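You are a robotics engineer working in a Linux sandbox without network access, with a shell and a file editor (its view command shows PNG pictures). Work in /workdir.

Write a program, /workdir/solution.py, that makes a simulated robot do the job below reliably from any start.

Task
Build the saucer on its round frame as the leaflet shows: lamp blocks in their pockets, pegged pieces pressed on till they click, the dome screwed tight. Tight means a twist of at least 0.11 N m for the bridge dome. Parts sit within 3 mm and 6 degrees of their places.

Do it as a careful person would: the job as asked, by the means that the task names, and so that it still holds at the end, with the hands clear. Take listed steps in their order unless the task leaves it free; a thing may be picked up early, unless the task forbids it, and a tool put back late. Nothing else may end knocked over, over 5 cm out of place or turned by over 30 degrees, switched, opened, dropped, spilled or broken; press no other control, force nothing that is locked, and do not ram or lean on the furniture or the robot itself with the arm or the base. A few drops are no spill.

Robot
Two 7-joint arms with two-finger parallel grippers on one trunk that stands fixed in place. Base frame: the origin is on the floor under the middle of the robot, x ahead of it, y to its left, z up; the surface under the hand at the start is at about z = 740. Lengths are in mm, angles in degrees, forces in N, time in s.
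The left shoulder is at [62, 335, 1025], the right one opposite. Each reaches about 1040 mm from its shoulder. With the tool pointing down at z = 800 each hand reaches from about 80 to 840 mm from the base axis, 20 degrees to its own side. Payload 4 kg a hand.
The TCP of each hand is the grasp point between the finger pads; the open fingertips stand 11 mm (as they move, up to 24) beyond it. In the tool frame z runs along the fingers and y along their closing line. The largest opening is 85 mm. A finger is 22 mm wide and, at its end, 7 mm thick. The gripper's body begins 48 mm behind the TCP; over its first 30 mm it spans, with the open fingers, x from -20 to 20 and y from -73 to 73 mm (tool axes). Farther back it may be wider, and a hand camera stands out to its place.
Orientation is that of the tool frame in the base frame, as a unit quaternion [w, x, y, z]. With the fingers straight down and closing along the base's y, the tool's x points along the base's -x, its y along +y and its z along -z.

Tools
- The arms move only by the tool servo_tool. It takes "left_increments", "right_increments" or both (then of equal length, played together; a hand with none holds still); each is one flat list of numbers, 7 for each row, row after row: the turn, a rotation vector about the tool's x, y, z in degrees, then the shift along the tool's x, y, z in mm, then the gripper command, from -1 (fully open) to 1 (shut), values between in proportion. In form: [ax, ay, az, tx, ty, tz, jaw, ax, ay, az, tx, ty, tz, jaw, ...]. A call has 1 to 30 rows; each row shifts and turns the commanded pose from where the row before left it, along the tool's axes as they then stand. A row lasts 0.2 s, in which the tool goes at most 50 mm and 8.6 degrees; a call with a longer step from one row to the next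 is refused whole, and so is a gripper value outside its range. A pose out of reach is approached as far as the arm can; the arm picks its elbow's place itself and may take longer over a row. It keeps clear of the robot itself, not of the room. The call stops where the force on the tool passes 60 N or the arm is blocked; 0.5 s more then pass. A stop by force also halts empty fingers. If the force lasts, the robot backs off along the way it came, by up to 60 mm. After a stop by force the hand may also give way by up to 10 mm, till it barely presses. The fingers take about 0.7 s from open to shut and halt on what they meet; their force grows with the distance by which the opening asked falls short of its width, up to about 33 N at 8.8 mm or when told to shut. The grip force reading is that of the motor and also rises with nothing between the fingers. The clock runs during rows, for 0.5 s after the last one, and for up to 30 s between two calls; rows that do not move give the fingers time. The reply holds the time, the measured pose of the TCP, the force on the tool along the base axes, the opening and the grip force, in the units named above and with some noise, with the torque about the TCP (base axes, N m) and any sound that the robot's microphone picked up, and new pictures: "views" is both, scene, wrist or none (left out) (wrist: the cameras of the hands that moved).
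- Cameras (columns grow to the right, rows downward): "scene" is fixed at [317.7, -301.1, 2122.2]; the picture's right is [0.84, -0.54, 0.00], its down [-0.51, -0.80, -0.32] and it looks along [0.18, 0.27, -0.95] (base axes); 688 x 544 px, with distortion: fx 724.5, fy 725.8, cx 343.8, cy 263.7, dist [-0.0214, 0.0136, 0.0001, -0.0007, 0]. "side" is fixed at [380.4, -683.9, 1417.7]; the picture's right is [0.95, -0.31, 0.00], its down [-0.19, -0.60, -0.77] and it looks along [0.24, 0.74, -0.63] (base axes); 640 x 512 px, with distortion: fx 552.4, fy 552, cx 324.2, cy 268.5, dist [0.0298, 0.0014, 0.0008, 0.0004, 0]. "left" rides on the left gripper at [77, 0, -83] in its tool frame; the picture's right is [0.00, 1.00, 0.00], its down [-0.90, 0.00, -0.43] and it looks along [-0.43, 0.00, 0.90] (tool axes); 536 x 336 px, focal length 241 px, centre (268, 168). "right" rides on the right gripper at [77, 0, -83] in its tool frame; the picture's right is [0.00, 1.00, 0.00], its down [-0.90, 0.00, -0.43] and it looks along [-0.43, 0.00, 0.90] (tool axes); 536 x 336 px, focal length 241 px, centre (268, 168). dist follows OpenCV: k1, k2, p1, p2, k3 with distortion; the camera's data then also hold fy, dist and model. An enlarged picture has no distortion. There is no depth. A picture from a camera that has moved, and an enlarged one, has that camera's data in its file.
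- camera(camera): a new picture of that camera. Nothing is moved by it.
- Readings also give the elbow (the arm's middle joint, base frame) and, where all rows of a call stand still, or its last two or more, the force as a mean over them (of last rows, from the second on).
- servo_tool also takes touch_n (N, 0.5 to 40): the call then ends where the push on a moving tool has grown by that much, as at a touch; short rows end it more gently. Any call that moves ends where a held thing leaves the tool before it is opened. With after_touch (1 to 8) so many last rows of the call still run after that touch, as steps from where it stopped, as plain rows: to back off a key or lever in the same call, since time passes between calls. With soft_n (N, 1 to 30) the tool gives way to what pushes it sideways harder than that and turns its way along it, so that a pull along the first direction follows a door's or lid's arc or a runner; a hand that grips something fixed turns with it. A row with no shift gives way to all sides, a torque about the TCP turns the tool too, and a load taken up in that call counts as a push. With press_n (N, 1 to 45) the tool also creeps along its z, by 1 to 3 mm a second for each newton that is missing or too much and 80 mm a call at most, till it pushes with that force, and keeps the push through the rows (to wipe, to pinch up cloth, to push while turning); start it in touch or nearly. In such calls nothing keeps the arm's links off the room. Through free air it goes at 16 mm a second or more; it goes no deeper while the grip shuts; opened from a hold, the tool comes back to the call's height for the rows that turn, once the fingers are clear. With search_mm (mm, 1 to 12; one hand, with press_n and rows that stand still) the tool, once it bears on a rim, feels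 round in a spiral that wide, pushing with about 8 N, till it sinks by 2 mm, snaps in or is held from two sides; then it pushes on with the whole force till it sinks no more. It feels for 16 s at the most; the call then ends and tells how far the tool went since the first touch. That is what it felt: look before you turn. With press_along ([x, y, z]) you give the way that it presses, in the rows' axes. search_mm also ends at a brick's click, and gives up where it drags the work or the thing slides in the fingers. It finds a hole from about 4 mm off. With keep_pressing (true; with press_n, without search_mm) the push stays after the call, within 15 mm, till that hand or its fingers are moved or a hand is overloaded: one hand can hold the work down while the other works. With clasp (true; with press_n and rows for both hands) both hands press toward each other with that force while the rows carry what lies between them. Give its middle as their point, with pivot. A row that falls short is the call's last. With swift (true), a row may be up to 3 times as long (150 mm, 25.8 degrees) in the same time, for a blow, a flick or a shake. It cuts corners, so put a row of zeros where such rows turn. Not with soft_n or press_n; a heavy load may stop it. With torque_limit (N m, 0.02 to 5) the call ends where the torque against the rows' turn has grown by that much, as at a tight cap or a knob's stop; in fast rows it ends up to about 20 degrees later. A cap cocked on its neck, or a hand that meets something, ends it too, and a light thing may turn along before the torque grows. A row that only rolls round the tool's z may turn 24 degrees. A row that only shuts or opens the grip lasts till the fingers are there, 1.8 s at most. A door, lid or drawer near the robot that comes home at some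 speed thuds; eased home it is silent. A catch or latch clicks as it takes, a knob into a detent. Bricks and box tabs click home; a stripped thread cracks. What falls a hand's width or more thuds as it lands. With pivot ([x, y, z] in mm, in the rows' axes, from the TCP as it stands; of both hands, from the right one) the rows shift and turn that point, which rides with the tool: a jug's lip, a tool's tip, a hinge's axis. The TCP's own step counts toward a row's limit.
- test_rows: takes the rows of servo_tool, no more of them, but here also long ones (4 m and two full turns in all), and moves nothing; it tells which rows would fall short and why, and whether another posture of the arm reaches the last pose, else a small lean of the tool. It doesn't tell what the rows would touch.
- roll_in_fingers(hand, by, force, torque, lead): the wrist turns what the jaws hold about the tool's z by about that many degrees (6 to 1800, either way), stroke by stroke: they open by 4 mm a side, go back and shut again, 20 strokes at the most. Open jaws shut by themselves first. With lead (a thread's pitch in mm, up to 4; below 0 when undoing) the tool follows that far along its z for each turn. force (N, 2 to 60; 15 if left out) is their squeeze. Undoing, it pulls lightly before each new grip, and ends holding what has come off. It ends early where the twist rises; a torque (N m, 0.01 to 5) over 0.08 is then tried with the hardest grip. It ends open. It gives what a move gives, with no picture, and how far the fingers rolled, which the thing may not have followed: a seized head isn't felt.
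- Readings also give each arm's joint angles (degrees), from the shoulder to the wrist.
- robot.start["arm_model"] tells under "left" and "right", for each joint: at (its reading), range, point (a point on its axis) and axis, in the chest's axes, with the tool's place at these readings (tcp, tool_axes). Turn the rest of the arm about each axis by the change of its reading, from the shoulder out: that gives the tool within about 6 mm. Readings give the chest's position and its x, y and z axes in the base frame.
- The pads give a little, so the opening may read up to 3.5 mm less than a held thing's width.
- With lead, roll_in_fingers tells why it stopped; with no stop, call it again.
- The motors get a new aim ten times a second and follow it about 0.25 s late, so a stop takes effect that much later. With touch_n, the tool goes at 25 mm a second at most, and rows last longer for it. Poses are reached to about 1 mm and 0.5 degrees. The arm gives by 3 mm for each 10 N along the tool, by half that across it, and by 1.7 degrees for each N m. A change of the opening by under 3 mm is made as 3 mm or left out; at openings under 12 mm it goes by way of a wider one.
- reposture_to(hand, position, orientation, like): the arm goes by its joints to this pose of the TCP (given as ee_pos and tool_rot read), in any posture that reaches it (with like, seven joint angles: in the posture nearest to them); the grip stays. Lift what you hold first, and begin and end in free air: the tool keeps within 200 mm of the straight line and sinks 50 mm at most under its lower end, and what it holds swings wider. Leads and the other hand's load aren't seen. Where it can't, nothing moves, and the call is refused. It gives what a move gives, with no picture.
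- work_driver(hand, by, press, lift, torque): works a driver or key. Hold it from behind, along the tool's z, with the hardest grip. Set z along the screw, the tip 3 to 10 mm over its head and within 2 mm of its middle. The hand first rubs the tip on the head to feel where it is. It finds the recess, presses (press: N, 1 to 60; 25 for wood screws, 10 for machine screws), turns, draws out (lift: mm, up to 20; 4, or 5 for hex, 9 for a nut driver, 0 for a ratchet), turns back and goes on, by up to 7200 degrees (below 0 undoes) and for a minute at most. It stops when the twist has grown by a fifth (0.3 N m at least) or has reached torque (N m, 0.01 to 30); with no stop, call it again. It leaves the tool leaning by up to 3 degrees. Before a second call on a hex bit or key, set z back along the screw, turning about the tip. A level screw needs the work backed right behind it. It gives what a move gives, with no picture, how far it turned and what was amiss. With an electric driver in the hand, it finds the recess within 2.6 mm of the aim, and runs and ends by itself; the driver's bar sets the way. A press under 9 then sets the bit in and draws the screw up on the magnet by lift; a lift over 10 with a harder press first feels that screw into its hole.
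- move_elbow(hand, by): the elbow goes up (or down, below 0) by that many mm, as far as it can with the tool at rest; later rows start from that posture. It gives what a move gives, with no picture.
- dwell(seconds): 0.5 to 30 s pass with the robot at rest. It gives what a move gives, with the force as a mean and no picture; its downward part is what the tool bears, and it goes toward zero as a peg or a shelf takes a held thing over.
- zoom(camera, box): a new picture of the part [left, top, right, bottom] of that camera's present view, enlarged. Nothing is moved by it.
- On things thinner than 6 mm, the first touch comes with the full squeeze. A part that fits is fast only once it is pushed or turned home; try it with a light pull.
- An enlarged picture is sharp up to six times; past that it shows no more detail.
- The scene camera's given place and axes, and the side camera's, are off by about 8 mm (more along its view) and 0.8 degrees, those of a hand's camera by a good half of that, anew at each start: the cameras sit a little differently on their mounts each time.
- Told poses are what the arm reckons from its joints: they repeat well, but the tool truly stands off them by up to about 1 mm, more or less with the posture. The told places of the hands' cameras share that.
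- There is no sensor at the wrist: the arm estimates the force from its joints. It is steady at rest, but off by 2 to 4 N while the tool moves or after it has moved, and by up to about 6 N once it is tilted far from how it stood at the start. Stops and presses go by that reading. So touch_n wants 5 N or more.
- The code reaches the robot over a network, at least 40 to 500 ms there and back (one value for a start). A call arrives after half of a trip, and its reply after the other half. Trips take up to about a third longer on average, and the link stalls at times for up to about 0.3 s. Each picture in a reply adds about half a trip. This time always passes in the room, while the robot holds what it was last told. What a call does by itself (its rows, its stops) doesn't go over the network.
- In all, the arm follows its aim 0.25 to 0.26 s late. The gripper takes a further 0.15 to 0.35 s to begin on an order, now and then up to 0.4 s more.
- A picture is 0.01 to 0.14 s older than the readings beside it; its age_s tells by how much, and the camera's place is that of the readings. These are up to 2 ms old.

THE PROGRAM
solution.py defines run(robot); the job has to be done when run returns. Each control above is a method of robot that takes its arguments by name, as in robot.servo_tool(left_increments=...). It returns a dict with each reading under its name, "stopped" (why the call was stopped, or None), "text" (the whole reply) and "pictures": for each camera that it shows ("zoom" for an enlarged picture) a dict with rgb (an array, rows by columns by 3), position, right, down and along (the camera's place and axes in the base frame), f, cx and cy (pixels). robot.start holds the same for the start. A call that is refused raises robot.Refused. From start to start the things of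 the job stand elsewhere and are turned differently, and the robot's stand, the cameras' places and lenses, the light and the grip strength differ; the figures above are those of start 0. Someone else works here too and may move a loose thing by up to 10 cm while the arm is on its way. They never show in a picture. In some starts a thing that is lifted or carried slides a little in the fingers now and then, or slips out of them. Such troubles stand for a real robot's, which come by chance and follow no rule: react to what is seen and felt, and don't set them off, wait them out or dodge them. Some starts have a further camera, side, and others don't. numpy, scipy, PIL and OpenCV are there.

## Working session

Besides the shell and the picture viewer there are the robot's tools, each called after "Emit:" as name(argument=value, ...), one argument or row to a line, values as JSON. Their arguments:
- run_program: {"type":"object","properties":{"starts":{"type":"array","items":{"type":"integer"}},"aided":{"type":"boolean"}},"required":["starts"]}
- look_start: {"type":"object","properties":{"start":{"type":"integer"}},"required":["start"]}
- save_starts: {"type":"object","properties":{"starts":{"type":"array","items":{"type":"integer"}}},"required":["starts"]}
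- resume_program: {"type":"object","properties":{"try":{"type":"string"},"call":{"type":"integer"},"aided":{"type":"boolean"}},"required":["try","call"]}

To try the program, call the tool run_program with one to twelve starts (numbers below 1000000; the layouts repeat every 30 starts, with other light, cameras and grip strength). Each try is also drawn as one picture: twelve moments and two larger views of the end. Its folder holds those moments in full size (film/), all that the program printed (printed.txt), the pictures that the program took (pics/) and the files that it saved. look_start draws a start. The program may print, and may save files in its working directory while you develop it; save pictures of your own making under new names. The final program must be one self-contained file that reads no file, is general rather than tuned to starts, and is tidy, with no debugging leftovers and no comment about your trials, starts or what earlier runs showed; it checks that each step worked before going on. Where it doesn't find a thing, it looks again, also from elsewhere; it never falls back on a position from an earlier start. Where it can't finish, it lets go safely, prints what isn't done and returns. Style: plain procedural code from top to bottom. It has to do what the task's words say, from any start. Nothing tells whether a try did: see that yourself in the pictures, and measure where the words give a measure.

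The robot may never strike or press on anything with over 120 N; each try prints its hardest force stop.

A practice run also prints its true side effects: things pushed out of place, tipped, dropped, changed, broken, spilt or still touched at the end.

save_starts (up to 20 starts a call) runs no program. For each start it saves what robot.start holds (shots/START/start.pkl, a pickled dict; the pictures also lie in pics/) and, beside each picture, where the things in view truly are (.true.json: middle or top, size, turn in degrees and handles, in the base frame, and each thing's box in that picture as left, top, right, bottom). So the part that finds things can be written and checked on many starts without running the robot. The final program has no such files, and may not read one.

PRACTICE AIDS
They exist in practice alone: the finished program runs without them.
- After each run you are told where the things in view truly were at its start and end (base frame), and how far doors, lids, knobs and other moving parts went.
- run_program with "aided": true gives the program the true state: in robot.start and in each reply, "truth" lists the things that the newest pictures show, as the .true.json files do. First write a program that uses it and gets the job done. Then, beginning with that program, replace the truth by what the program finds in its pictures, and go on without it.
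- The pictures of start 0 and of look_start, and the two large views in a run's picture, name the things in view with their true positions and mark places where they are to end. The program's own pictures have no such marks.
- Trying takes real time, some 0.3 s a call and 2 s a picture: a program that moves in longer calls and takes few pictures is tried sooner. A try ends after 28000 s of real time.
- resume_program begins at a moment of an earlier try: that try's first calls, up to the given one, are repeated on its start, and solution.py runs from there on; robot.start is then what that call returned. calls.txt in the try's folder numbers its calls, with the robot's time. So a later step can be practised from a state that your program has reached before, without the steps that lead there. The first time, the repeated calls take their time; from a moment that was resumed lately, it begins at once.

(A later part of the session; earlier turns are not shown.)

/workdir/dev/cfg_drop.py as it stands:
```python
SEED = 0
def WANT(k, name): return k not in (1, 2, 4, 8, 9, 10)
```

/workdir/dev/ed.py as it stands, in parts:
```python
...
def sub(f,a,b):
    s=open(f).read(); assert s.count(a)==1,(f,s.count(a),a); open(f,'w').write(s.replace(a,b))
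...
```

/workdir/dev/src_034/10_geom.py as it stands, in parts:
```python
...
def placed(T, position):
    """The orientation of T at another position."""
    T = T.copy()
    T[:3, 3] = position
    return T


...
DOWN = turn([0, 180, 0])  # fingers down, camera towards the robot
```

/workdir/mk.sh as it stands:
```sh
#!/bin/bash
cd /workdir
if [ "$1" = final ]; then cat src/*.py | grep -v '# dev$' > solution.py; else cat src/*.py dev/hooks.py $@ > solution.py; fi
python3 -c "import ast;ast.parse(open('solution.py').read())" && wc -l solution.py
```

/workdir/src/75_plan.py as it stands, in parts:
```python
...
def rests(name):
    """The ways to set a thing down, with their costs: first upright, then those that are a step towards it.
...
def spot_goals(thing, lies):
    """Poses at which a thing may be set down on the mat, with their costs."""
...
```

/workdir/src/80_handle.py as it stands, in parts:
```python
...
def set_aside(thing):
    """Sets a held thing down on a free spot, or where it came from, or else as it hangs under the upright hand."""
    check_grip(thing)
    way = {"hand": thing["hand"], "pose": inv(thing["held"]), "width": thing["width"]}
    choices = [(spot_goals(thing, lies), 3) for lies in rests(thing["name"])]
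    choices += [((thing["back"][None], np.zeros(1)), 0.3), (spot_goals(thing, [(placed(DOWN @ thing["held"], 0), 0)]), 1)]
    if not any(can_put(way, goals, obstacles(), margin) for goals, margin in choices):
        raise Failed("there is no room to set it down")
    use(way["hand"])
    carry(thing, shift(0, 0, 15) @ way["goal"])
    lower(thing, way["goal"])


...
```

Emit:
run_program(
  starts=[716,778,1003,1036,1069,1102,1135,1168],
)

```text
start 716: the program ran to its end; ended at 1266 s after 602 calls; force stops 0; side effects: none; picture: runs/035_start716/film.png
truly, at the start (base frame, mm): window lamp block middle [315.0, 44.0, 756.0], turned 176.0 degrees; window lamp block middle [306.0, 123.0, 756.0], turned 0.0 degrees; window lamp block middle [306.0, 81.0, 756.0], turned 0.0 degrees; window lamp block middle [268.0, 51.0, 752.0], turned -36.0 degrees; window lamp block middle [323.0, 159.0, 756.0], turned 22.0 degrees; window lamp block middle [259.0, 122.0, 744.0], turned 58.0 degrees; bridge tower middle [413.0, -282.0, 768.0], turned 48.0 degrees; red hatch deck panel middle [438.0, 274.0, 757.0], turned -126.0 degrees; yellow hatch deck panel middle [328.0, 489.0, 756.0], turned 176.0 degrees; blue hatch deck panel middle [584.0, 416.0, 757.0], turned 4.0 degrees; green hatch deck panel middle [428.0, 417.0, 757.0], turned 171.0 degrees; orange hatch deck panel middle [602.0, 236.0, 757.0], turned 100.0 degrees; black hatch deck panel middle [294.0, 277.0, 757.0], turned -129.0 degrees; purple band hull piece middle [592.0, -149.0, 764.0], turned -1.0 degrees; white band hull piece middle [289.0, -135.0, 764.0], turned 62.0 degrees; teal band hull piece middle [394.0, -129.0, 764.0], turned 172.0 degrees
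truly, at the end (base frame, mm): window lamp block middle [543.0, 0.0, 759.0], turned -130.0 degrees; window lamp block middle [387.0, 104.0, 759.0], turned 62.0 degrees; window lamp block middle [542.0, 121.0, 759.0], turned -50.0 degrees; window lamp block middle [461.0, -34.0, 759.0], turned -6.0 degrees; window lamp block middle [461.0, 154.0, 759.0], turned 6.0 degrees; window lamp block middle [387.0, 16.0, 759.0], turned -62.0 degrees; bridge tower middle [470.0, 61.0, 776.0], turned 49.0 degrees; red hatch deck panel middle [541.0, 122.0, 765.0], turned -90.0 degrees; yellow hatch deck panel middle [459.0, 148.0, 765.0], turned -90.0 degrees; blue hatch deck panel middle [391.0, 109.0, 766.0], turned -90.0 degrees; green hatch deck panel middle [391.0, 11.0, 765.0], turned -90.0 degrees; orange hatch deck panel middle [460.0, -28.0, 765.0], turned -90.0 degrees; black hatch deck panel middle [541.0, -2.0, 765.0], turned -90.0 degrees; purple band hull piece middle [485.0, 99.0, 772.0], turned -90.0 degrees; white band hull piece middle [427.0, 60.0, 772.0], turned -90.0 degrees; teal band hull piece middle [485.0, 22.0, 772.0], turned -90.0 degrees
The saucer is built.

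start 778: the program ran to its end; ended at 1617 s after 688 calls; force stops 0; side effects: none; picture: runs/035_start778/film.png
truly, at the start (base frame, mm): window lamp block middle [368.0, 320.0, 756.0], turned 51.0 degrees; window lamp block middle [359.0, 39.0, 756.0], turned 62.0 degrees; window lamp block middle [341.0, -24.0, 756.0], turned -85.0 degrees; window lamp block middle [357.0, -57.0, 756.0], turned 0.0 degrees; window lamp block middle [323.0, -63.0, 746.0], turned -91.0 degrees; window lamp block middle [317.0, -286.0, 744.0], turned -66.0 degrees; bridge tower middle [545.0, -340.0, 768.0], turned -90.0 degrees; red hatch deck panel middle [467.0, 198.0, 757.0], turned 84.0 degrees; yellow hatch deck panel middle [345.0, 434.0, 755.0], turned 139.0 degrees; blue hatch deck panel middle [663.0, 368.0, 754.0], turned 121.0 degrees; green hatch deck panel middle [486.0, 368.0, 757.0], turned 64.0 degrees; orange hatch deck panel middle [631.0, 205.0, 757.0], turned 50.0 degrees; black hatch deck panel middle [339.0, 191.0, 757.0], turned -170.0 degrees; purple band hull piece middle [578.0, -236.0, 764.0], turned -27.0 degrees; white band hull piece middle [368.0, -190.0, 764.0], turned -76.0 degrees; teal band hull piece middle [461.0, -206.0, 764.0], turned 179.0 degrees
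truly, at the end (base frame, mm): window lamp block middle [437.0, -35.0, 759.0], turned -62.0 degrees; window lamp block middle [437.0, 53.0, 759.0], turned 63.0 degrees; window lamp block middle [591.0, 70.0, 759.0], turned -50.0 degrees; window lamp block middle [509.0, 104.0, 759.0], turned 7.0 degrees; window lamp block middle [592.0, -50.0, 759.0], turned 50.0 degrees; window lamp block middle [510.0, -84.0, 759.0], turned 174.0 degrees; bridge tower middle [519.0, 10.0, 776.0], turned 86.0 degrees; red hatch deck panel middle [590.0, 72.0, 766.0], turned -89.0 degrees; yellow hatch deck panel middle [508.0, 98.0, 766.0], turned -90.0 degrees; blue hatch deck panel middle [440.0, 58.0, 766.0], turned -89.0 degrees; green hatch deck panel middle [441.0, -40.0, 765.0], turned -89.0 degrees; orange hatch deck panel middle [509.0, -78.0, 766.0], turned -90.0 degrees; black hatch deck panel middle [591.0, -51.0, 765.0], turned -90.0 degrees; purple band hull piece middle [534.0, 48.0, 772.0], turned -89.0 degrees; white band hull piece middle [476.0, 9.0, 772.0], turned -89.0 degrees; teal band hull piece middle [535.0, -28.0, 772.0], turned -89.0 degrees
lamp: the fingers missed it
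blue panel: it slipped out of the fingers
tower: it does not lie right in the fingers
The saucer is built.

start 1003: the program ran to its end; ended at 1395 s after 638 calls; force stops 0; side effects: none; picture: runs/035_start1003/film.png
truly, at the start (base frame, mm): window lamp block middle [530.0, -47.0, 756.0], turned -101.0 degrees; window lamp block middle [523.0, -12.0, 756.0], turned 28.0 degrees; window lamp block middle [487.0, -100.0, 756.0], turned -68.0 degrees; window lamp block middle [469.0, -8.0, 744.0], turned -103.0 degrees; window lamp block middle [534.0, -170.0, 756.0], turned -177.0 degrees; window lamp block middle [493.0, -166.0, 756.0], turned 154.0 degrees; bridge tower middle [659.0, -282.0, 768.0], turned -11.0 degrees; red hatch deck panel middle [638.0, 224.0, 757.0], turned -126.0 degrees; yellow hatch deck panel middle [535.0, 363.0, 757.0], turned 178.0 degrees; blue hatch deck panel middle [810.0, 355.0, 755.0], turned -37.0 degrees; green hatch deck panel middle [636.0, 368.0, 757.0], turned 64.0 degrees; orange hatch deck panel middle [731.0, 221.0, 757.0], turned 8.0 degrees; black hatch deck panel middle [540.0, 220.0, 757.0], turned -53.0 degrees; purple band hull piece middle [854.0, -298.0, 754.0], turned 31.0 degrees; white band hull piece middle [493.0, -273.0, 764.0], turned 116.0 degrees; teal band hull piece middle [671.0, -192.0, 764.0], turned 84.0 degrees
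truly, at the end (base frame, mm): window lamp block middle [661.0, -84.0, 759.0], turned 174.0 degrees; window lamp block middle [587.0, 54.0, 759.0], turned 62.0 degrees; window lamp block middle [742.0, -50.0, 759.0], turned 50.0 degrees; window lamp block middle [587.0, -34.0, 759.0], turned -62.0 degrees; window lamp block middle [661.0, 104.0, 759.0], turned -174.0 degrees; window lamp block middle [743.0, 71.0, 759.0], turned 130.0 degrees; bridge tower middle [671.0, 11.0, 776.0], turned -11.0 degrees; red hatch deck panel middle [741.0, 72.0, 766.0], turned -90.0 degrees; yellow hatch deck panel middle [659.0, 98.0, 766.0], turned -90.0 degrees; blue hatch deck panel middle [592.0, 59.0, 765.0], turned -90.0 degrees; green hatch deck panel middle [591.0, -38.0, 766.0], turned -90.0 degrees; orange hatch deck panel middle [659.0, -78.0, 765.0], turned -90.0 degrees; black hatch deck panel middle [741.0, -52.0, 766.0], turned -90.0 degrees; purple band hull piece middle [686.0, 49.0, 772.0], turned -90.0 degrees; white band hull piece middle [627.0, 10.0, 773.0], turned -90.0 degrees; teal band hull piece middle [685.0, -28.0, 772.0], turned -90.0 degrees
purple hull: it can't be made out in the fingers
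The saucer is built.

start 1036: the program ran to its end; ended at 1347 s after 651 calls; force stops 0; side effects: none; picture: runs/035_start1036/film.png
truly, at the start (base frame, mm): window lamp block middle [430.0, 206.0, 756.0], turned -1.0 degrees; window lamp block middle [454.0, 15.0, 756.0], turned -142.0 degrees; window lamp block middle [435.0, -117.0, 756.0], turned -31.0 degrees; window lamp block middle [431.0, -167.0, 756.0], turned -32.0 degrees; window lamp block middle [419.0, -224.0, 746.0], turned 109.0 degrees; window lamp block middle [459.0, -71.0, 756.0], turned 66.0 degrees; bridge tower middle [649.0, -466.0, 768.0], turned -28.0 degrees; red hatch deck panel middle [588.0, 124.0, 757.0], turned -126.0 degrees; yellow hatch deck panel middle [443.0, 299.0, 757.0], turned 28.0 degrees; blue hatch deck panel middle [777.0, 264.0, 754.0], turned -20.0 degrees; green hatch deck panel middle [586.0, 268.0, 757.0], turned 64.0 degrees; orange hatch deck panel middle [681.0, 121.0, 757.0], turned 8.0 degrees; black hatch deck panel middle [490.0, 120.0, 757.0], turned -53.0 degrees; purple band hull piece middle [718.0, -318.0, 764.0], turned 92.0 degrees; white band hull piece middle [490.0, -304.0, 764.0], turned 87.0 degrees; teal band hull piece middle [587.0, -305.0, 764.0], turned -22.0 degrees
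truly, at the end (base frame, mm): window lamp block middle [611.0, 4.0, 759.0], turned 6.0 degrees; window lamp block middle [693.0, -151.0, 759.0], turned -130.0 degrees; window lamp block middle [538.0, -46.0, 759.0], turned 62.0 degrees; window lamp block middle [693.0, -30.0, 759.0], turned -50.0 degrees; window lamp block middle [538.0, -134.0, 759.0], turned 118.0 degrees; window lamp block middle [611.0, -184.0, 759.0], turned -6.0 degrees; bridge tower middle [621.0, -91.0, 776.0], turned 152.0 degrees; red hatch deck panel middle [691.0, -28.0, 765.0], turned -90.0 degrees; yellow hatch deck panel middle [609.0, -2.0, 765.0], turned -90.0 degrees; blue hatch deck panel middle [542.0, -42.0, 765.0], turned -90.0 degrees; green hatch deck panel middle [542.0, -139.0, 765.0], turned -90.0 degrees; orange hatch deck panel middle [610.0, -178.0, 766.0], turned -90.0 degrees; black hatch deck panel middle [692.0, -152.0, 765.0], turned -90.0 degrees; purple band hull piece middle [635.0, -52.0, 772.0], turned -90.0 degrees; white band hull piece middle [577.0, -90.0, 772.0], turned -90.0 degrees; teal band hull piece middle [635.0, -129.0, 772.0], turned -90.0 degrees
white hull: it does not lie right in the fingers
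white hull: it can't be made out in the fingers
The saucer is built.

start 1069: the program ran to its end; ended at 1325 s after 600 calls; force stops 0; side effects: none; picture: runs/035_start1069/film.png
truly, at the start (base frame, mm): window lamp block middle [456.0, 165.0, 756.0], turned 0.0 degrees; window lamp block middle [435.0, 197.0, 756.0], turned -175.0 degrees; window lamp block middle [403.0, 1.0, 744.0], turned -65.0 degrees; window lamp block middle [470.0, -66.0, 756.0], turned 103.0 degrees; window lamp block middle [429.0, -195.0, 756.0], turned -176.0 degrees; window lamp block middle [458.0, 78.0, 756.0], turned 92.0 degrees; bridge tower middle [643.0, -350.0, 768.0], turned -174.0 degrees; red hatch deck panel middle [588.0, 274.0, 757.0], turned -126.0 degrees; yellow hatch deck panel middle [426.0, 463.0, 755.0], turned -169.0 degrees; blue hatch deck panel middle [723.0, 444.0, 757.0], turned 144.0 degrees; green hatch deck panel middle [553.0, 465.0, 757.0], turned 165.0 degrees; orange hatch deck panel middle [754.0, 268.0, 756.0], turned 100.0 degrees; black hatch deck panel middle [448.0, 292.0, 757.0], turned 148.0 degrees; purple band hull piece middle [687.0, -155.0, 764.0], turned -155.0 degrees; white band hull piece middle [490.0, -154.0, 764.0], turned 87.0 degrees; teal band hull piece middle [587.0, -155.0, 764.0], turned -22.0 degrees
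truly, at the end (base frame, mm): window lamp block middle [538.0, 105.0, 759.0], turned 62.0 degrees; window lamp block middle [611.0, 154.0, 759.0], turned -174.0 degrees; window lamp block middle [538.0, 16.0, 759.0], turned 118.0 degrees; window lamp block middle [611.0, -34.0, 759.0], turned 174.0 degrees; window lamp block middle [692.0, 0.0, 759.0], turned -130.0 degrees; window lamp block middle [692.0, 121.0, 759.0], turned 130.0 degrees; bridge tower middle [621.0, 60.0, 776.0], turned 6.0 degrees; red hatch deck panel middle [692.0, 122.0, 765.0], turned -90.0 degrees; yellow hatch deck panel middle [610.0, 148.0, 765.0], turned -90.0 degrees; blue hatch deck panel middle [542.0, 109.0, 765.0], turned -90.0 degrees; green hatch deck panel middle [542.0, 12.0, 766.0], turned -90.0 degrees; orange hatch deck panel middle [610.0, -28.0, 766.0], turned -90.0 degrees; black hatch deck panel middle [692.0, -1.0, 765.0], turned -90.0 degrees; purple band hull piece middle [636.0, 99.0, 772.0], turned -90.0 degrees; white band hull piece middle [577.0, 60.0, 773.0], turned -90.0 degrees; teal band hull piece middle [636.0, 22.0, 772.0], turned -90.0 degrees
The saucer is built.

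start 1102: the program ran to its end; ended at 1442 s after 629 calls; force stops 0; side effects: none; picture: runs/035_start1102/film.png
truly, at the start (base frame, mm): window lamp block middle [437.0, 66.0, 756.0], turned 30.0 degrees; window lamp block middle [456.0, 23.0, 756.0], turned 0.0 degrees; window lamp block middle [419.0, 7.0, 746.0], turned -105.0 degrees; window lamp block middle [463.0, -44.0, 756.0], turned 48.0 degrees; window lamp block middle [412.0, -230.0, 746.0], turned -128.0 degrees; window lamp block middle [413.0, -301.0, 744.0], turned 50.0 degrees; bridge tower middle [492.0, -431.0, 768.0], turned -166.0 degrees; red hatch deck panel middle [588.0, 174.0, 757.0], turned -126.0 degrees; yellow hatch deck panel middle [434.0, 378.0, 753.0], turned 129.0 degrees; blue hatch deck panel middle [772.0, 303.0, 754.0], turned 165.0 degrees; green hatch deck panel middle [568.0, 326.0, 757.0], turned -92.0 degrees; orange hatch deck panel middle [681.0, 170.0, 757.0], turned 8.0 degrees; black hatch deck panel middle [442.0, 189.0, 757.0], turned 130.0 degrees; purple band hull piece middle [811.0, -366.0, 754.0], turned -112.0 degrees; white band hull piece middle [489.0, -255.0, 764.0], turned 87.0 degrees; teal band hull piece middle [587.0, -255.0, 764.0], turned -22.0 degrees
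truly, at the end (base frame, mm): window lamp block middle [611.0, 54.0, 759.0], turned 6.0 degrees; window lamp block middle [537.0, 4.0, 759.0], turned 62.0 degrees; window lamp block middle [611.0, -134.0, 759.0], turned 174.0 degrees; window lamp block middle [693.0, 21.0, 759.0], turned -50.0 degrees; window lamp block middle [693.0, -100.0, 759.0], turned -130.0 degrees; window lamp block middle [537.0, -84.0, 759.0], turned -62.0 degrees; bridge tower middle [621.0, -40.0, 776.0], turned -166.0 degrees; red hatch deck panel middle [691.0, 22.0, 765.0], turned -90.0 degrees; yellow hatch deck panel middle [610.0, 48.0, 765.0], turned -90.0 degrees; blue hatch deck panel middle [542.0, 9.0, 765.0], turned -90.0 degrees; green hatch deck panel middle [542.0, -89.0, 765.0], turned -90.0 degrees; orange hatch deck panel middle [610.0, -128.0, 766.0], turned -90.0 degrees; black hatch deck panel middle [692.0, -102.0, 766.0], turned -90.0 degrees; purple band hull piece middle [636.0, -2.0, 772.0], turned -90.0 degrees; white band hull piece middle [577.0, -40.0, 773.0], turned -90.0 degrees; teal band hull piece middle [636.0, -78.0, 772.0], turned -90.0 degrees
The saucer is built.

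start 1135: the program ran to its end; ended at 1469 s after 661 calls; force stops 0; side effects: none; picture: runs/035_start1135/film.png
truly, at the start (base frame, mm): window lamp block middle [361.0, 95.0, 744.0], turned -172.0 degrees; window lamp block middle [416.0, -82.0, 756.0], turned 122.0 degrees; window lamp block middle [369.0, -311.0, 744.0], turned 93.0 degrees; window lamp block middle [366.0, -236.0, 746.0], turned 57.0 degrees; window lamp block middle [370.0, -188.0, 752.0], turned 14.0 degrees; window lamp block middle [393.0, -118.0, 756.0], turned -15.0 degrees; bridge tower middle [582.0, -378.0, 768.0], turned -2.0 degrees; red hatch deck panel middle [538.0, 174.0, 757.0], turned -126.0 degrees; yellow hatch deck panel middle [393.0, 296.0, 757.0], turned -72.0 degrees; blue hatch deck panel middle [700.0, 302.0, 757.0], turned -165.0 degrees; green hatch deck panel middle [553.0, 339.0, 757.0], turned 31.0 degrees; orange hatch deck panel middle [707.0, 157.0, 756.0], turned 106.0 degrees; black hatch deck panel middle [440.0, 170.0, 757.0], turned -53.0 degrees; purple band hull piece middle [749.0, -416.0, 759.0], turned 113.0 degrees; white band hull piece middle [440.0, -254.0, 764.0], turned 87.0 degrees; teal band hull piece middle [537.0, -255.0, 764.0], turned -22.0 degrees
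truly, at the end (base frame, mm): window lamp block middle [487.0, -84.0, 759.0], turned 118.0 degrees; window lamp block middle [487.0, 5.0, 759.0], turned -118.0 degrees; window lamp block middle [560.0, -134.0, 759.0], turned 174.0 degrees; window lamp block middle [642.0, 21.0, 759.0], turned -50.0 degrees; window lamp block middle [642.0, -100.0, 759.0], turned -130.0 degrees; window lamp block middle [560.0, 54.0, 759.0], turned 6.0 degrees; bridge tower middle [571.0, -40.0, 776.0], turned 28.0 degrees; red hatch deck panel middle [641.0, 22.0, 765.0], turned -90.0 degrees; yellow hatch deck panel middle [559.0, 49.0, 765.0], turned -90.0 degrees; blue hatch deck panel middle [491.0, 9.0, 766.0], turned -90.0 degrees; green hatch deck panel middle [491.0, -88.0, 765.0], turned -90.0 degrees; orange hatch deck panel middle [559.0, -128.0, 766.0], turned -90.0 degrees; black hatch deck panel middle [641.0, -101.0, 765.0], turned -90.0 degrees; purple band hull piece middle [585.0, -1.0, 772.0], turned -90.0 degrees; white band hull piece middle [526.0, -39.0, 773.0], turned -90.0 degrees; teal band hull piece middle [585.0, -78.0, 772.0], turned -90.0 degrees
The saucer is built.

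start 1168: the program ran to its end; ended at 1439 s after 685 calls; force stops 0; side effects: none; picture: runs/035_start1168/film.png
truly, at the start (base frame, mm): window lamp block middle [368.0, 320.0, 756.0], turned 51.0 degrees; window lamp block middle [359.0, 39.0, 756.0], turned 62.0 degrees; window lamp block middle [341.0, -24.0, 756.0], turned -85.0 degrees; window lamp block middle [357.0, -57.0, 756.0], turned 0.0 degrees; window lamp block middle [323.0, -63.0, 746.0], turned -91.0 degrees; window lamp block middle [317.0, -286.0, 744.0], turned -66.0 degrees; bridge tower middle [545.0, -340.0, 768.0], turned -90.0 degrees; red hatch deck panel middle [467.0, 197.0, 757.0], turned 84.0 degrees; yellow hatch deck panel middle [345.0, 434.0, 755.0], turned 139.0 degrees; blue hatch deck panel middle [663.0, 367.0, 754.0], turned 121.0 degrees; green hatch deck panel middle [486.0, 368.0, 757.0], turned 64.0 degrees; orange hatch deck panel middle [631.0, 204.0, 757.0], turned 50.0 degrees; black hatch deck panel middle [339.0, 191.0, 757.0], turned -170.0 degrees; purple band hull piece middle [578.0, -236.0, 764.0], turned -27.0 degrees; white band hull piece middle [368.0, -190.0, 764.0], turned -76.0 degrees; teal band hull piece middle [461.0, -206.0, 764.0], turned 179.0 degrees
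truly, at the end (base frame, mm): window lamp block middle [511.0, 104.0, 759.0], turned 5.0 degrees; window lamp block middle [593.0, 70.0, 759.0], turned -50.0 degrees; window lamp block middle [437.0, 55.0, 759.0], turned 62.0 degrees; window lamp block middle [592.0, -50.0, 759.0], turned 50.0 degrees; window lamp block middle [510.0, -84.0, 759.0], turned 174.0 degrees; window lamp block middle [437.0, -34.0, 759.0], turned 118.0 degrees; bridge tower middle [521.0, 10.0, 776.0], turned -61.0 degrees; red hatch deck panel middle [592.0, 71.0, 765.0], turned -90.0 degrees; yellow hatch deck panel middle [510.0, 98.0, 766.0], turned -90.0 degrees; blue hatch deck panel middle [442.0, 59.0, 765.0], turned -90.0 degrees; green hatch deck panel middle [441.0, -38.0, 765.0], turned -90.0 degrees; orange hatch deck panel middle [509.0, -78.0, 766.0], turned -90.0 degrees; black hatch deck panel middle [591.0, -52.0, 765.0], turned -90.0 degrees; purple band hull piece middle [536.0, 48.0, 772.0], turned -90.0 degrees; white band hull piece middle [477.0, 10.0, 773.0], turned -90.0 degrees; teal band hull piece middle [535.0, -28.0, 772.0], turned -90.0 degrees
The saucer is built.
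```

```bash
cd /workdir; grep -n -B8 -A12 "can't be made" runs/035_start1003/notes.txt | cut -c1-220; echo ======; grep -n -B12 -A22 "does not lie" runs/035_start1036/notes.txt | cut -c1-220; echo =====;  grep -n -B10 -A10 "tower: it does not" runs/035_start778/notes.txt | cut -c1-220
```

```text
375-    inspect purple hull right 0.95 [849.25, -298.44, 753.03] 1.1  [-0.33, 0.85, -0.35]
376-    mat 0.96 [-1.27, -0.0]
377-    sits 385.76 -18.29 120.63
378-    detour [('right', 45.2, 40.0, [608.0, -201.0, 750.0], 0)]
379-    pregrasp right 40.0 61.2 20.1 0.92 [-0.15, -0.17, -0.43]
380-    down None [0.67, -0.21, 1.2] [-0.6, -0.9, 0.2]
381-    gap 44.4 45.2 [-1.2, -0.8, 1.7]
382-    held 44.4 0.33 [2.26, 2.63, 5.47] [1.17, 8.7, -4.16]
383:purple hull: it can't be made out in the fingers
384-    lowered None [0.99, 0.2, 2.31] [-1.1, -1.4, 6.1] 20.0 0.0
385-    inspect purple hull right 0.91 [566.78, -173.74, 762.23] 0.2  [-3.68, 4.35, -2.32]
386-    sits 254.78 -9.17 86.63
387-    pregrasp left 0.0 61.2 0.11 0.91 [0.36, 0.92, 1.42]
388-    down None [0.72, -0.37, 1.44] [-0.2, -1.0, 1.0]
389-    gap 45.2 45.2 [-0.2, -1.0, 1.1]
390-    held 45.2 0.85 [0.5, 0.05, -0.15] [-0.6, -0.12, 0.04]
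391-    held 45.2 0.86 [-0.19, 0.08, 0.27] [-0.15, 0.02, 0.18]
392-    frame 0.81 [0.27, 1.61, 0.38] -0.14
393-    room 2.26 True 0.75
394-    align 1.04 30.79 0.51
395-    held 45.2 0.82 [0.05, 0.01, 0.06] [-0.07, 0.12, 0.02]
======
345-    sits 230.69 -8.1 176.9
346-    pregrasp right 0.0 61.2 0.32 0.94 [0.03, 0.29, 0.2]
347-    down None [0.33, 0.52, -0.23] [0.3, 0.5, 2.5]
348-    gap 45.2 45.2 [-0.5, 0.4, 4.8]
349-    held 45.2 0.87 [-1.26, 0.03, 0.73] [0.53, 0.22, -1.59]
350-    held 45.2 0.89 [0.42, -0.14, 0.08] [0.12, 0.45, -0.28]
351-    frame 0.87 [-0.06, -0.11, 0.14] 0.04
352-    room 2.04 True 0.93
353-    align 2.8 28.5 0.67
354-    held 45.5 0.86 [1.24, -0.24, -1.02] [2.03, 8.6, 0.07]
355-    frame 0.88 [0.17, 0.15, -0.06] 0.02
356-    room 0.0 True 9.64
357:white hull: it does not lie right in the fingers
358-    lowered stopped in row 7 (right hand): the force on the tool changed by as much as was asked; the commanded pose now lies on the row's line, as far along as the tool got [0.12, -0.12, 2.43] [0.6, -1.2, 3.3] 9.64 
359-    inspect white hull left 0.95 [520.58, 103.14, 764.25] 0.51  [0.76, -1.18, -0.01]
360-    sits 201.44 -6.28 29.39
361-    pregrasp left 0.0 61.2 0.34 0.93 [0.17, -0.33, -0.08]
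362-    down None [-0.24, -0.65, -0.97] [-1.2, -1.0, 0.9]
363-    gap 45.2 45.2 [-1.2, -1.1, 1.0]
364-    held 45.2 0.9 [0.07, -0.01, 0.28] [0.17, -0.53, 0.16]
365-    held 45.2 0.87 [0.03, 0.07, -0.02] [-0.17, 0.3, 0.0]
366-    frame 0.85 [-0.69, 0.5, 0.77] -0.12
367-    room 1.84 True 0.23
368-    align 2.48 28.79 0.62
369-    held 45.2 0.88 [0.32, -0.11, -0.25] [0.61, 2.62, 0.09]
370-    frame 0.86 [-0.16, -0.13, 0.15] -0.14
371-    room 1.05 True 2.47
372-    align 2.02 25.89 3.39
373-    held 45.5 0.49 [0.35, 0.35, -0.16] [0.63, 8.41, -0.75]
374-white hull: it can't be made out in the fingers
375-    lowered stopped in row 4 (left hand): the force on the tool changed by as much as was asked; the commanded pose now lies on the row's line, as far along as the tool got [-0.13, 0.68, 7.77] [-2.5, -0.6, 1.4] 2.47 
376-    inspect white hull left 0.94 [520.58, 103.95, 763.91] 0.54  [1.1, -1.28, -5.68]
377-    sits 201.5 -7.6 0.61
378-    pregrasp left 0.0 61.2 0.26 0.93 [0.06, -0.02, -0.08]
379-    down None [-0.27, 0.26, 0.05] [-1.6, 0.2, 0.8]
=====
461-    down None [-0.23, 0.59, -0.56] [-0.3, 0.2, 0.9]
462-    gap 53.9 54 [-1.2, -0.4, 3.8]
463-    held 53.9 0.85 [-0.13, 0.17, 0.26] [-0.61, -0.3, 0.0]
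464-    held 53.9 0.86 [0.13, -0.13, -2.57] [0.4, 1.03, -0.01]
465-    frame 0.9 [-0.0, 0.33, 0.29] 0.81
466-    room 0.3 True 0.75
467-    align 0.86 62.74 0.8
468-    held 53.9 0.85 [0.11, -0.02, -0.19] [0.06, 0.09, -0.0]
469-    frame 0.89 [0.17, 0.07, 0.08] 0.75
470-    room 0.13 True 0.83
471:tower: it does not lie right in the fingers
472-    lowered None [0.14, -0.17, 0.17] [1.5, 0.3, 0.5] 0.83 0.0
473-    inspect tower right 0.9 [421.66, -164.92, 768.37] 0.44  [-0.4, 0.05, 0.73]
474-    sits 200.11 -8.32 0.0
475-    pregrasp right 0 70 0.11 0.91 [0.6, 0.15, 0.58]
476-    down None [-0.45, -0.04, 0.4] [0.5, -1.0, 1.3]
477-    gap 53.6 54 [0.9, -0.4, 0.1]
478-    held 53.6 0.92 [-0.39, 0.0, 0.31] [-0.07, -0.04, 0.0]
479-    held 53.6 0.9 [0.01, 0.04, 0.01] [-0.03, -0.03, 0.0]
480-    frame 0.9 [0.03, 0.05, -0.22] 0.8
481-    room 2.84 True 0.12
```

```bash
cd /workdir && rm -rf dev/src_035 && cp -r src dev/src_035 && cat > /tmp/e4.py <<'EOF'
exec(open('dev/ed.py').read())
H='src/80_handle.py'
sub(H,'''    choices = [(spot_goals(thing, lies), 3) for lies in rests(thing["name"])]
    choices += [((thing["back"][None], np.zeros(1)), 0.3), (spot_goals(thing, [(placed(DOWN @ thing["held"], 0), 0)]), 1)]
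''','''    back, hanging = (thing["back"][None], np.zeros(1)), spot_goals(thing, [(placed(DOWN @ thing["held"], 0), 0)])
    choices = [(spot_goals(thing, lies), 3) for lies in rests(thing["name"])] + [(back, 0.3), (hanging, 1)]
''')
EOF
python3 /tmp/e4.py; cat > dev/cfg_flip.py <<'EOF'
LIES = {6: [(180, 0), (0, 180), (0, 150)], 7: [(0, -173)], 13: [(180, 0), (180, 0), (0, 90)], 16: [(180, 0), (0, 170)], 17: [(0, 180), (0, 180), (0, 90)], 18: [(0, 180), (0, 180), (0, 90)], 19: [(0, 120), (0, 90)]}
EOF
./mk.sh dev/flip.py dev/cfg_flip.py
```

```text
2612 solution.py
```

Emit:
run_program(
  starts=[911,17,0,1069],
)

```text
start 911: the program ran to its end; ended at 2568 s after 1137 calls; force stops 0; side effects: none; picture: runs/036_start911/film.png
truly, at the start (base frame, mm): window lamp block middle [369.0, 52.0, 746.0], turned 95.0 degrees; window lamp block middle [405.0, 97.0, 756.0], turned -121.0 degrees; window lamp block middle [406.0, 31.0, 756.0], turned 0.0 degrees; window lamp block middle [403.0, -43.0, 756.0], turned 83.0 degrees; window lamp block middle [368.0, -40.0, 752.0], turned -147.0 degrees; window lamp block middle [371.0, -82.0, 753.0], turned -166.0 degrees; bridge tower middle [517.0, -423.0, 765.0], turned 93.0 degrees; red hatch deck panel middle [538.0, 224.0, 757.0], turned -126.0 degrees; yellow hatch deck panel middle [405.0, 360.0, 757.0], turned 77.0 degrees; blue hatch deck panel middle [671.0, 380.0, 757.0], turned 55.0 degrees; green hatch deck panel middle [535.0, 397.0, 757.0], turned -159.0 degrees; orange hatch deck panel middle [674.0, 246.0, 757.0], turned 66.0 degrees; black hatch deck panel middle [440.0, 220.0, 757.0], turned -53.0 degrees; purple band hull piece middle [637.0, -205.0, 764.0], turned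 -155.0 degrees; white band hull piece middle [401.0, -189.0, 764.0], turned 137.0 degrees; teal band hull piece middle [537.0, -205.0, 764.0], turned -22.0 degrees
truly, at the end (base frame, mm): window lamp block middle [643.0, -51.0, 759.0], turned 50.0 degrees; window lamp block middle [560.0, 103.0, 759.0], turned -174.0 degrees; window lamp block middle [487.0, 54.0, 759.0], turned 62.0 degrees; window lamp block middle [643.0, 71.0, 759.0], turned -50.0 degrees; window lamp block middle [561.0, -84.0, 759.0], turned 174.0 degrees; window lamp block middle [488.0, -35.0, 759.0], turned 118.0 degrees; bridge tower middle [571.0, 9.0, 776.0], turned -88.0 degrees; red hatch deck panel middle [641.0, 72.0, 766.0], turned -90.0 degrees; yellow hatch deck panel middle [559.0, 98.0, 766.0], turned -90.0 degrees; blue hatch deck panel middle [492.0, 58.0, 766.0], turned -90.0 degrees; green hatch deck panel middle [492.0, -39.0, 765.0], turned -90.0 degrees; orange hatch deck panel middle [560.0, -78.0, 765.0], turned -90.0 degrees; black hatch deck panel middle [641.0, -52.0, 765.0], turned -90.0 degrees; purple band hull piece middle [585.0, 48.0, 772.0], turned -90.0 degrees; white band hull piece middle [527.0, 10.0, 773.0], turned -90.0 degrees; teal band hull piece middle [586.0, -29.0, 772.0], turned -90.0 degrees
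blue panel: it does not lie right in the fingers
white hull: it does not lie right in the fingers
The saucer is built.

start 17: the program ran to its end; ended at 3009 s after 1151 calls; force stops 0; side effects: none; picture: runs/036_start17/film.png
truly, at the start (base frame, mm): window lamp block middle [279.0, 82.0, 756.0], turned 90.0 degrees; window lamp block middle [314.0, -102.0, 756.0], turned 89.0 degrees; window lamp block middle [330.0, -147.0, 756.0], turned -88.0 degrees; window lamp block middle [294.0, 45.0, 756.0], turned -55.0 degrees; window lamp block middle [285.0, -209.0, 756.0], turned 45.0 degrees; window lamp block middle [271.0, -271.0, 752.0], turned -158.0 degrees; bridge tower middle [495.0, -390.0, 768.0], turned -90.0 degrees; red hatch deck panel middle [438.0, 174.0, 757.0], turned -126.0 degrees; yellow hatch deck panel middle [328.0, 320.0, 757.0], turned -8.0 degrees; blue hatch deck panel middle [626.0, 301.0, 754.0], turned 0.0 degrees; green hatch deck panel middle [436.0, 318.0, 757.0], turned 64.0 degrees; orange hatch deck panel middle [571.0, 158.0, 757.0], turned 157.0 degrees; black hatch deck panel middle [340.0, 170.0, 757.0], turned -53.0 degrees; purple band hull piece middle [591.0, -282.0, 764.0], turned 156.0 degrees; white band hull piece middle [340.0, -255.0, 764.0], turned 87.0 degrees; teal band hull piece middle [471.0, -270.0, 764.0], turned -32.0 degrees
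truly, at the end (base frame, mm): window lamp block middle [543.0, -100.0, 759.0], turned -130.0 degrees; window lamp block middle [461.0, 54.0, 759.0], turned 6.0 degrees; window lamp block middle [387.0, 5.0, 759.0], turned 62.0 degrees; window lamp block middle [543.0, 20.0, 759.0], turned -50.0 degrees; window lamp block middle [461.0, -134.0, 759.0], turned -6.0 degrees; window lamp block middle [387.0, -84.0, 759.0], turned -62.0 degrees; bridge tower middle [470.0, -39.0, 776.0], turned 110.0 degrees; red hatch deck panel middle [541.0, 22.0, 765.0], turned -90.0 degrees; yellow hatch deck panel middle [460.0, 48.0, 766.0], turned -90.0 degrees; blue hatch deck panel middle [392.0, 8.0, 765.0], turned -90.0 degrees; green hatch deck panel middle [392.0, -89.0, 766.0], turned -90.0 degrees; orange hatch deck panel middle [460.0, -128.0, 765.0], turned -90.0 degrees; black hatch deck panel middle [541.0, -102.0, 765.0], turned -90.0 degrees; purple band hull piece middle [486.0, -2.0, 772.0], turned -90.0 degrees; white band hull piece middle [427.0, -40.0, 772.0], turned -90.0 degrees; teal band hull piece middle [485.0, -78.0, 772.0], turned -90.0 degrees
lamp: it does not lie right in the fingers
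red panel: it is no longer where it was
teal hull: the hand did not get there
the hand did not get there
The saucer is built.

start 0: the program ran to its end; ended at 2654 s after 1189 calls; force stops 0; side effects: none; picture: runs/036_start0/film.png
truly, at the start (base frame, mm): window lamp block middle [469.0, 439.0, 744.0], turned 80.0 degrees; window lamp block middle [466.0, -70.0, 744.0], turned 56.0 degrees; window lamp block middle [459.0, 154.0, 744.0], turned 37.0 degrees; window lamp block middle [498.0, 73.0, 756.0], turned -156.0 degrees; window lamp block middle [483.0, -9.0, 756.0], turned -59.0 degrees; window lamp block middle [517.0, 159.0, 756.0], turned -134.0 degrees; bridge tower middle [688.0, -330.0, 768.0], turned 158.0 degrees; red hatch deck panel middle [638.0, 274.0, 757.0], turned -126.0 degrees; yellow hatch deck panel middle [535.0, 413.0, 757.0], turned 178.0 degrees; blue hatch deck panel middle [790.0, 458.0, 757.0], turned 88.0 degrees; green hatch deck panel middle [642.0, 480.0, 757.0], turned 106.0 degrees; orange hatch deck panel middle [731.0, 270.0, 757.0], turned 8.0 degrees; black hatch deck panel middle [502.0, 271.0, 757.0], turned 73.0 degrees; purple band hull piece middle [774.0, -177.0, 764.0], turned 90.0 degrees; white band hull piece middle [539.0, -155.0, 764.0], turned 87.0 degrees; teal band hull piece middle [637.0, -155.0, 764.0], turned -22.0 degrees
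truly, at the end (base frame, mm): window lamp block middle [743.0, -1.0, 759.0], turned -130.0 degrees; window lamp block middle [587.0, 15.0, 759.0], turned -62.0 degrees; window lamp block middle [661.0, -34.0, 759.0], turned 174.0 degrees; window lamp block middle [661.0, 154.0, 759.0], turned -174.0 degrees; window lamp block middle [743.0, 121.0, 759.0], turned -50.0 degrees; window lamp block middle [587.0, 104.0, 759.0], turned -118.0 degrees; bridge tower middle [671.0, 60.0, 776.0], turned 12.0 degrees; red hatch deck panel middle [741.0, 122.0, 765.0], turned -90.0 degrees; yellow hatch deck panel middle [660.0, 148.0, 766.0], turned -90.0 degrees; blue hatch deck panel middle [592.0, 108.0, 766.0], turned -90.0 degrees; green hatch deck panel middle [592.0, 11.0, 766.0], turned -90.0 degrees; orange hatch deck panel middle [660.0, -29.0, 765.0], turned -90.0 degrees; black hatch deck panel middle [741.0, -2.0, 765.0], turned -90.0 degrees; purple band hull piece middle [685.0, 98.0, 772.0], turned -90.0 degrees; white band hull piece middle [627.0, 60.0, 772.0], turned -90.0 degrees; teal band hull piece middle [686.0, 21.0, 772.0], turned -90.0 degrees
purple hull: it does not lie right in the fingers
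the hand did not get there
The saucer is built.

start 1069: the program ran to its end; ended at 2412 s after 1103 calls; force stops 0; side effects: none; picture: runs/036_start1069/film.png
truly, at the start (base frame, mm): window lamp block middle [456.0, 165.0, 756.0], turned 0.0 degrees; window lamp block middle [435.0, 197.0, 756.0], turned -175.0 degrees; window lamp block middle [403.0, 1.0, 744.0], turned -65.0 degrees; window lamp block middle [470.0, -66.0, 756.0], turned 103.0 degrees; window lamp block middle [429.0, -195.0, 756.0], turned -176.0 degrees; window lamp block middle [458.0, 78.0, 756.0], turned 92.0 degrees; bridge tower middle [643.0, -350.0, 768.0], turned -174.0 degrees; red hatch deck panel middle [588.0, 274.0, 757.0], turned -126.0 degrees; yellow hatch deck panel middle [426.0, 463.0, 755.0], turned -169.0 degrees; blue hatch deck panel middle [723.0, 444.0, 757.0], turned 144.0 degrees; green hatch deck panel middle [553.0, 465.0, 757.0], turned 165.0 degrees; orange hatch deck panel middle [754.0, 268.0, 756.0], turned 100.0 degrees; black hatch deck panel middle [448.0, 292.0, 757.0], turned 148.0 degrees; purple band hull piece middle [687.0, -155.0, 764.0], turned -155.0 degrees; white band hull piece middle [490.0, -154.0, 764.0], turned 87.0 degrees; teal band hull piece middle [587.0, -155.0, 764.0], turned -22.0 degrees
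truly, at the end (base frame, mm): window lamp block middle [693.0, 120.0, 759.0], turned -50.0 degrees; window lamp block middle [611.0, 154.0, 759.0], turned -174.0 degrees; window lamp block middle [537.0, 15.0, 759.0], turned -62.0 degrees; window lamp block middle [611.0, -34.0, 759.0], turned 174.0 degrees; window lamp block middle [692.0, -1.0, 759.0], turned -130.0 degrees; window lamp block middle [537.0, 104.0, 759.0], turned -118.0 degrees; bridge tower middle [621.0, 60.0, 776.0], turned 157.0 degrees; red hatch deck panel middle [691.0, 122.0, 765.0], turned -90.0 degrees; yellow hatch deck panel middle [610.0, 148.0, 765.0], turned -90.0 degrees; blue hatch deck panel middle [541.0, 108.0, 766.0], turned -90.0 degrees; green hatch deck panel middle [542.0, 11.0, 766.0], turned -90.0 degrees; orange hatch deck panel middle [609.0, -28.0, 766.0], turned -90.0 degrees; black hatch deck panel middle [691.0, -2.0, 766.0], turned -90.0 degrees; purple band hull piece middle [635.0, 98.0, 772.0], turned -90.0 degrees; white band hull piece middle [577.0, 60.0, 772.0], turned -90.0 degrees; teal band hull piece middle [635.0, 21.0, 772.0], turned -90.0 degrees
The saucer is built.
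```

```bash
cd /workdir; for s in 911 17 0 1069; do echo == $s; grep -n -i "!!\|FLIP\|^[a-z ]*: \|^the" runs/036_start$s/notes.txt | grep -v "twist at" | cut -c1-170; done
```

```text
== 911
169:FLIP board (0, 150) 2
182:FLIPPED 540.9
237:FLIP yellow panel (0, -173) 2
250:FLIPPED 818.4
328:blue panel: it does not lie right in the fingers
452:FLIP teal hull (180, 0) 2
465:FLIPPED 1399.0
521:white hull: it does not lie right in the fingers
568:FLIP wedge (180, 0) 2
581:FLIPPED 1732.5
626:FLIP tower (0, 180) 2
639:FLIPPED 1985.9
681:FLIP dome (0, 180) 2
694:FLIPPED 2182.8
743:FLIP beacon (0, 120) None
775:The saucer is built.
== 17
149:lamp: it does not lie right in the fingers
173:FLIP board (180, 0) 2
186:FLIPPED 721.2
245:FLIP yellow panel (0, -173) 2
258:FLIPPED 1027.7
337:red panel: it is no longer where it was
448:FLIP teal hull (0, 90) 2
461:FLIPPED 1716.2
479:    !! fell short left 73.7 [95.3, 44.2, 12.3, 134.9, 70.7, 52.6, -175.2]
480:teal hull: the hand did not get there
481:    !! fell short left 104.21 [72.3, 32.7, -5.7, 144.8, 91.6, 50.0, -165.9]
482:the hand did not get there
551:FLIP wedge (180, 0) 2
564:FLIPPED 2082.4
608:FLIP tower (0, 180) 2
621:FLIPPED 2389.8
664:FLIP dome (0, 180) 2
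677:FLIPPED 2625.4
727:FLIP beacon (0, 90) None
753:The saucer is built.
== 0
202:FLIP board (0, 150) 2
215:FLIPPED 685.1
258:FLIP yellow panel (0, -173) 2
271:FLIPPED 923.7
429:FLIP teal hull (180, 0) 2
442:FLIPPED 1435.5
538:purple hull: it does not lie right in the fingers
539:    !! fell short left 10.28 [59.7, 61.1, 25.4, 59.4, -8.7, 54.4, -43.3]
540:the hand did not get there
565:FLIP wedge (0, 170) 2
578:FLIPPED 1875.0
622:FLIP tower (0, 90) 1
630:FLIPPED 2088.6
667:FLIP dome (0, 180) 2
680:FLIPPED 2271.6
729:FLIP beacon (0, 90) None
754:The saucer is built.
== 1069
170:FLIP board (0, 150) 2
183:FLIPPED 540.9
240:FLIP yellow panel (0, -173) 2
253:FLIPPED 795.1
426:FLIP teal hull (0, 90) 2
439:FLIPPED 1254.0
524:FLIP wedge (180, 0) 2
537:FLIPPED 1560.4
584:FLIP tower (0, 180) 2
597:FLIPPED 1833.6
638:FLIP dome (0, 180) 2
651:FLIPPED 2026.5
698:FLIP beacon (0, 120) None
731:The saucer is built.
```

```bash
cd /workdir && sed -n 328,345p runs/036_start17/notes.txt | cut -c1-200; echo ...; sed -n 462,500p runs/036_start17/notes.txt | cut -c1-200; echo ....; sed -n 528,548p runs/036_start0/notes.txt | cut -c1-200
```

```text
    press 20 ['the left tool went since the first touch: [0.1, -0.1, -4.8]', 'heard: snap'] [-0.5, 0.9, 4.0] 46.0 1318.6
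    end [0.16, -0.43, 0.45]
    frame 0.84 [-0.01, -0.08, -0.02] 0.21
    placed 0.97 1
    sits 0.36 0.66 0.55
9 red panel t 1324.8 cpu 145
    inspect red panel left 0.92 [435.02, 172.17, 757.37] 0.41  [-0.33, 1.42, 2.85]
    sits 184.52 -7.58 35.97
    pregrasp left 0.0 61.8 0.23 0.18 [0.4, -0.01, 0.04]
red panel: it is no longer where it was
    inspect red panel left 0.4 [462.31, 169.9, 756.72] 0.5  [27.29, -2.34, -0.64]
    found frame 0.81 [468.75, -41.0, 749.08] 0.21 0.58
    found red panel 0.8 [483.55, 169.38, 754.96] 2.43
    found orange panel 0.76 [565.3, 157.72, 755.51] 1.45
    found green panel 0.93 [434.69, 311.6, 758.18] 2.11
    found teal hull 0.87 [474.61, -270.74, 766.05] 2.04
    found purple hull 0.85 [594.12, -286.48, 760.6] 1.95
    found black panel 0.86 [337.12, 170.35, 756.61] 1.8
...
    found frame 0.82 [469.0, -41.4, 749.15] 0.31 0.59
    found teal hull 0.8 [369.18, 152.29, 807.87] 84.94
    found purple hull 0.88 [593.67, -286.05, 761.68] 1.56
    found white hull 0.94 [339.94, -255.41, 765.74] 6.02
    found tower 0.78 [495.3, -390.31, 769.63] 0.77
    inspect dome right 0.77 [640.79, -433.52, 745.42] 3.25  [-0.78, -0.84, 0.19]
    found dome 0.65 [640.8, -433.5, 745.47] 0.0
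    found beacon 0.74 [608.3, -196.12, 746.66] 5.1
    found wedge 0.8 [502.39, -489.97, 754.99] 5.56
    inspect teal hull left 0.89 [370.52, 152.02, 777.02] 89.9  [1.33, -0.26, -30.85]
    sits 261.65 6.98 89.79
    detour [('left', 45.2, 27.0, [329.0, 174.0, 749.0], 0)]
    pregrasp left 27.0 61.2 49.0 0.87 [0.31, -0.3, -0.14]
    down None [-0.19, 0.93, 0.83] [1.5, 1.9, 4.2]
    gap 43.6 45.2 [1.6, 1.9, 4.2]
    held 43.6 0.79 [-0.29, -0.61, 0.27] [-0.22, -0.09, 0.33]
    reposture_to left
    !! fell short left 73.7 [95.3, 44.2, 12.3, 134.9, 70.7, 52.6, -175.2]
teal hull: the hand did not get there
    !! fell short left 104.21 [72.3, 32.7, -5.7, 144.8, 91.6, 50.0, -165.9]
the hand did not get there
    lowered None [0.4, 0.31, 1.7] [-4.3, 1.0, 7.1] 60.09 0.0
    reposture_to left
    inspect teal hull left 0.89 [366.97, 151.23, 764.18] 0.07  [-1.26, -0.42, 0.87]
    sits 262.61 -5.92 142.09
    pregrasp left 0.0 61.2 0.11 0.94 [-0.17, -0.29, -0.08]
    down None [-0.44, 0.67, 0.61] [-2.2, 0.2, 0.0]
    gap 45.1 45.2 [-2.1, -0.4, -0.4]
    held 45.1 0.93 [0.05, -0.09, 0.09] [0.27, -0.26, -0.07]
    held 45.1 0.92 [-0.02, -0.1, 0.07] [0.1, 0.02, 0.0]
    frame 0.83 [0.16, 1.61, 2.03] 0.21
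    room 2.09 True 0.45
    align 3.29 28.95 0.35
    held 45.1 0.9 [0.03, -0.01, -0.05] [0.06, 0.04, -0.0]
    frame 0.83 [-0.02, -0.33, 0.37] 0.15
    room 2.07 True 0.48
    align 0.39 17.82 0.35
    touch True [0.3, -0.0, 4.81] [-1.2, -1.5, 3.2] [] 1888.7
    press 20 ['the left tool went since the first touch: [0.0, 0.0, -5.2]', 'heard: snap'] [-2.8, -0.9, 1.7] 45.1 1893.6
....
    frame 0.83 [1.17, 0.43, 1.12] -0.01
    room 1.98 True 1.01
    align 2.22 27.51 0.72
    held 45.2 0.84 [-0.77, 0.13, -0.81] [-1.18, -5.57, -0.02]
    frame 0.81 [0.12, 0.14, 0.03] -0.0
    room 0.92 True 6.51
    align 0.58 24.28 6.14
    held 46.0 0.81 [-1.18, 0.03, -1.24] [-1.91, -9.81, 0.05]
    frame 0.85 [-0.02, -0.13, 0.06] 0.03
    room 0.0 True 16.47
purple hull: it does not lie right in the fingers
    !! fell short left 10.28 [59.7, 61.1, 25.4, 59.4, -8.7, 54.4, -43.3]
the hand did not get there
    lowered None [-0.11, -0.71, 1.05] [0.2, 2.7, 1.0] 16.47 0.0
    inspect purple hull right 0.94 [569.77, -135.0, 763.02] 0.37  [-1.09, 1.18, -0.27]
    sits 265.02 -9.14 8.06
    pregrasp left 0.0 61.2 0.47 0.93 [1.78, -0.14, 0.92]
    down None [0.76, 1.02, -2.59] [1.2, 1.5, -2.4]
    gap 45.2 45.2 [2.3, 1.4, -2.1]
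    held 45.2 0.83 [-0.14, 0.04, 0.34] [-0.06, -0.25, -0.39]
    held 45.2 0.84 [-0.07, 0.1, 0.11] [-0.4, -0.02, -0.04]
```

```bash
cd /workdir && ./mk.sh dev/drop.py dev/cfg_drop.py
```

```text
2606 solution.py
```

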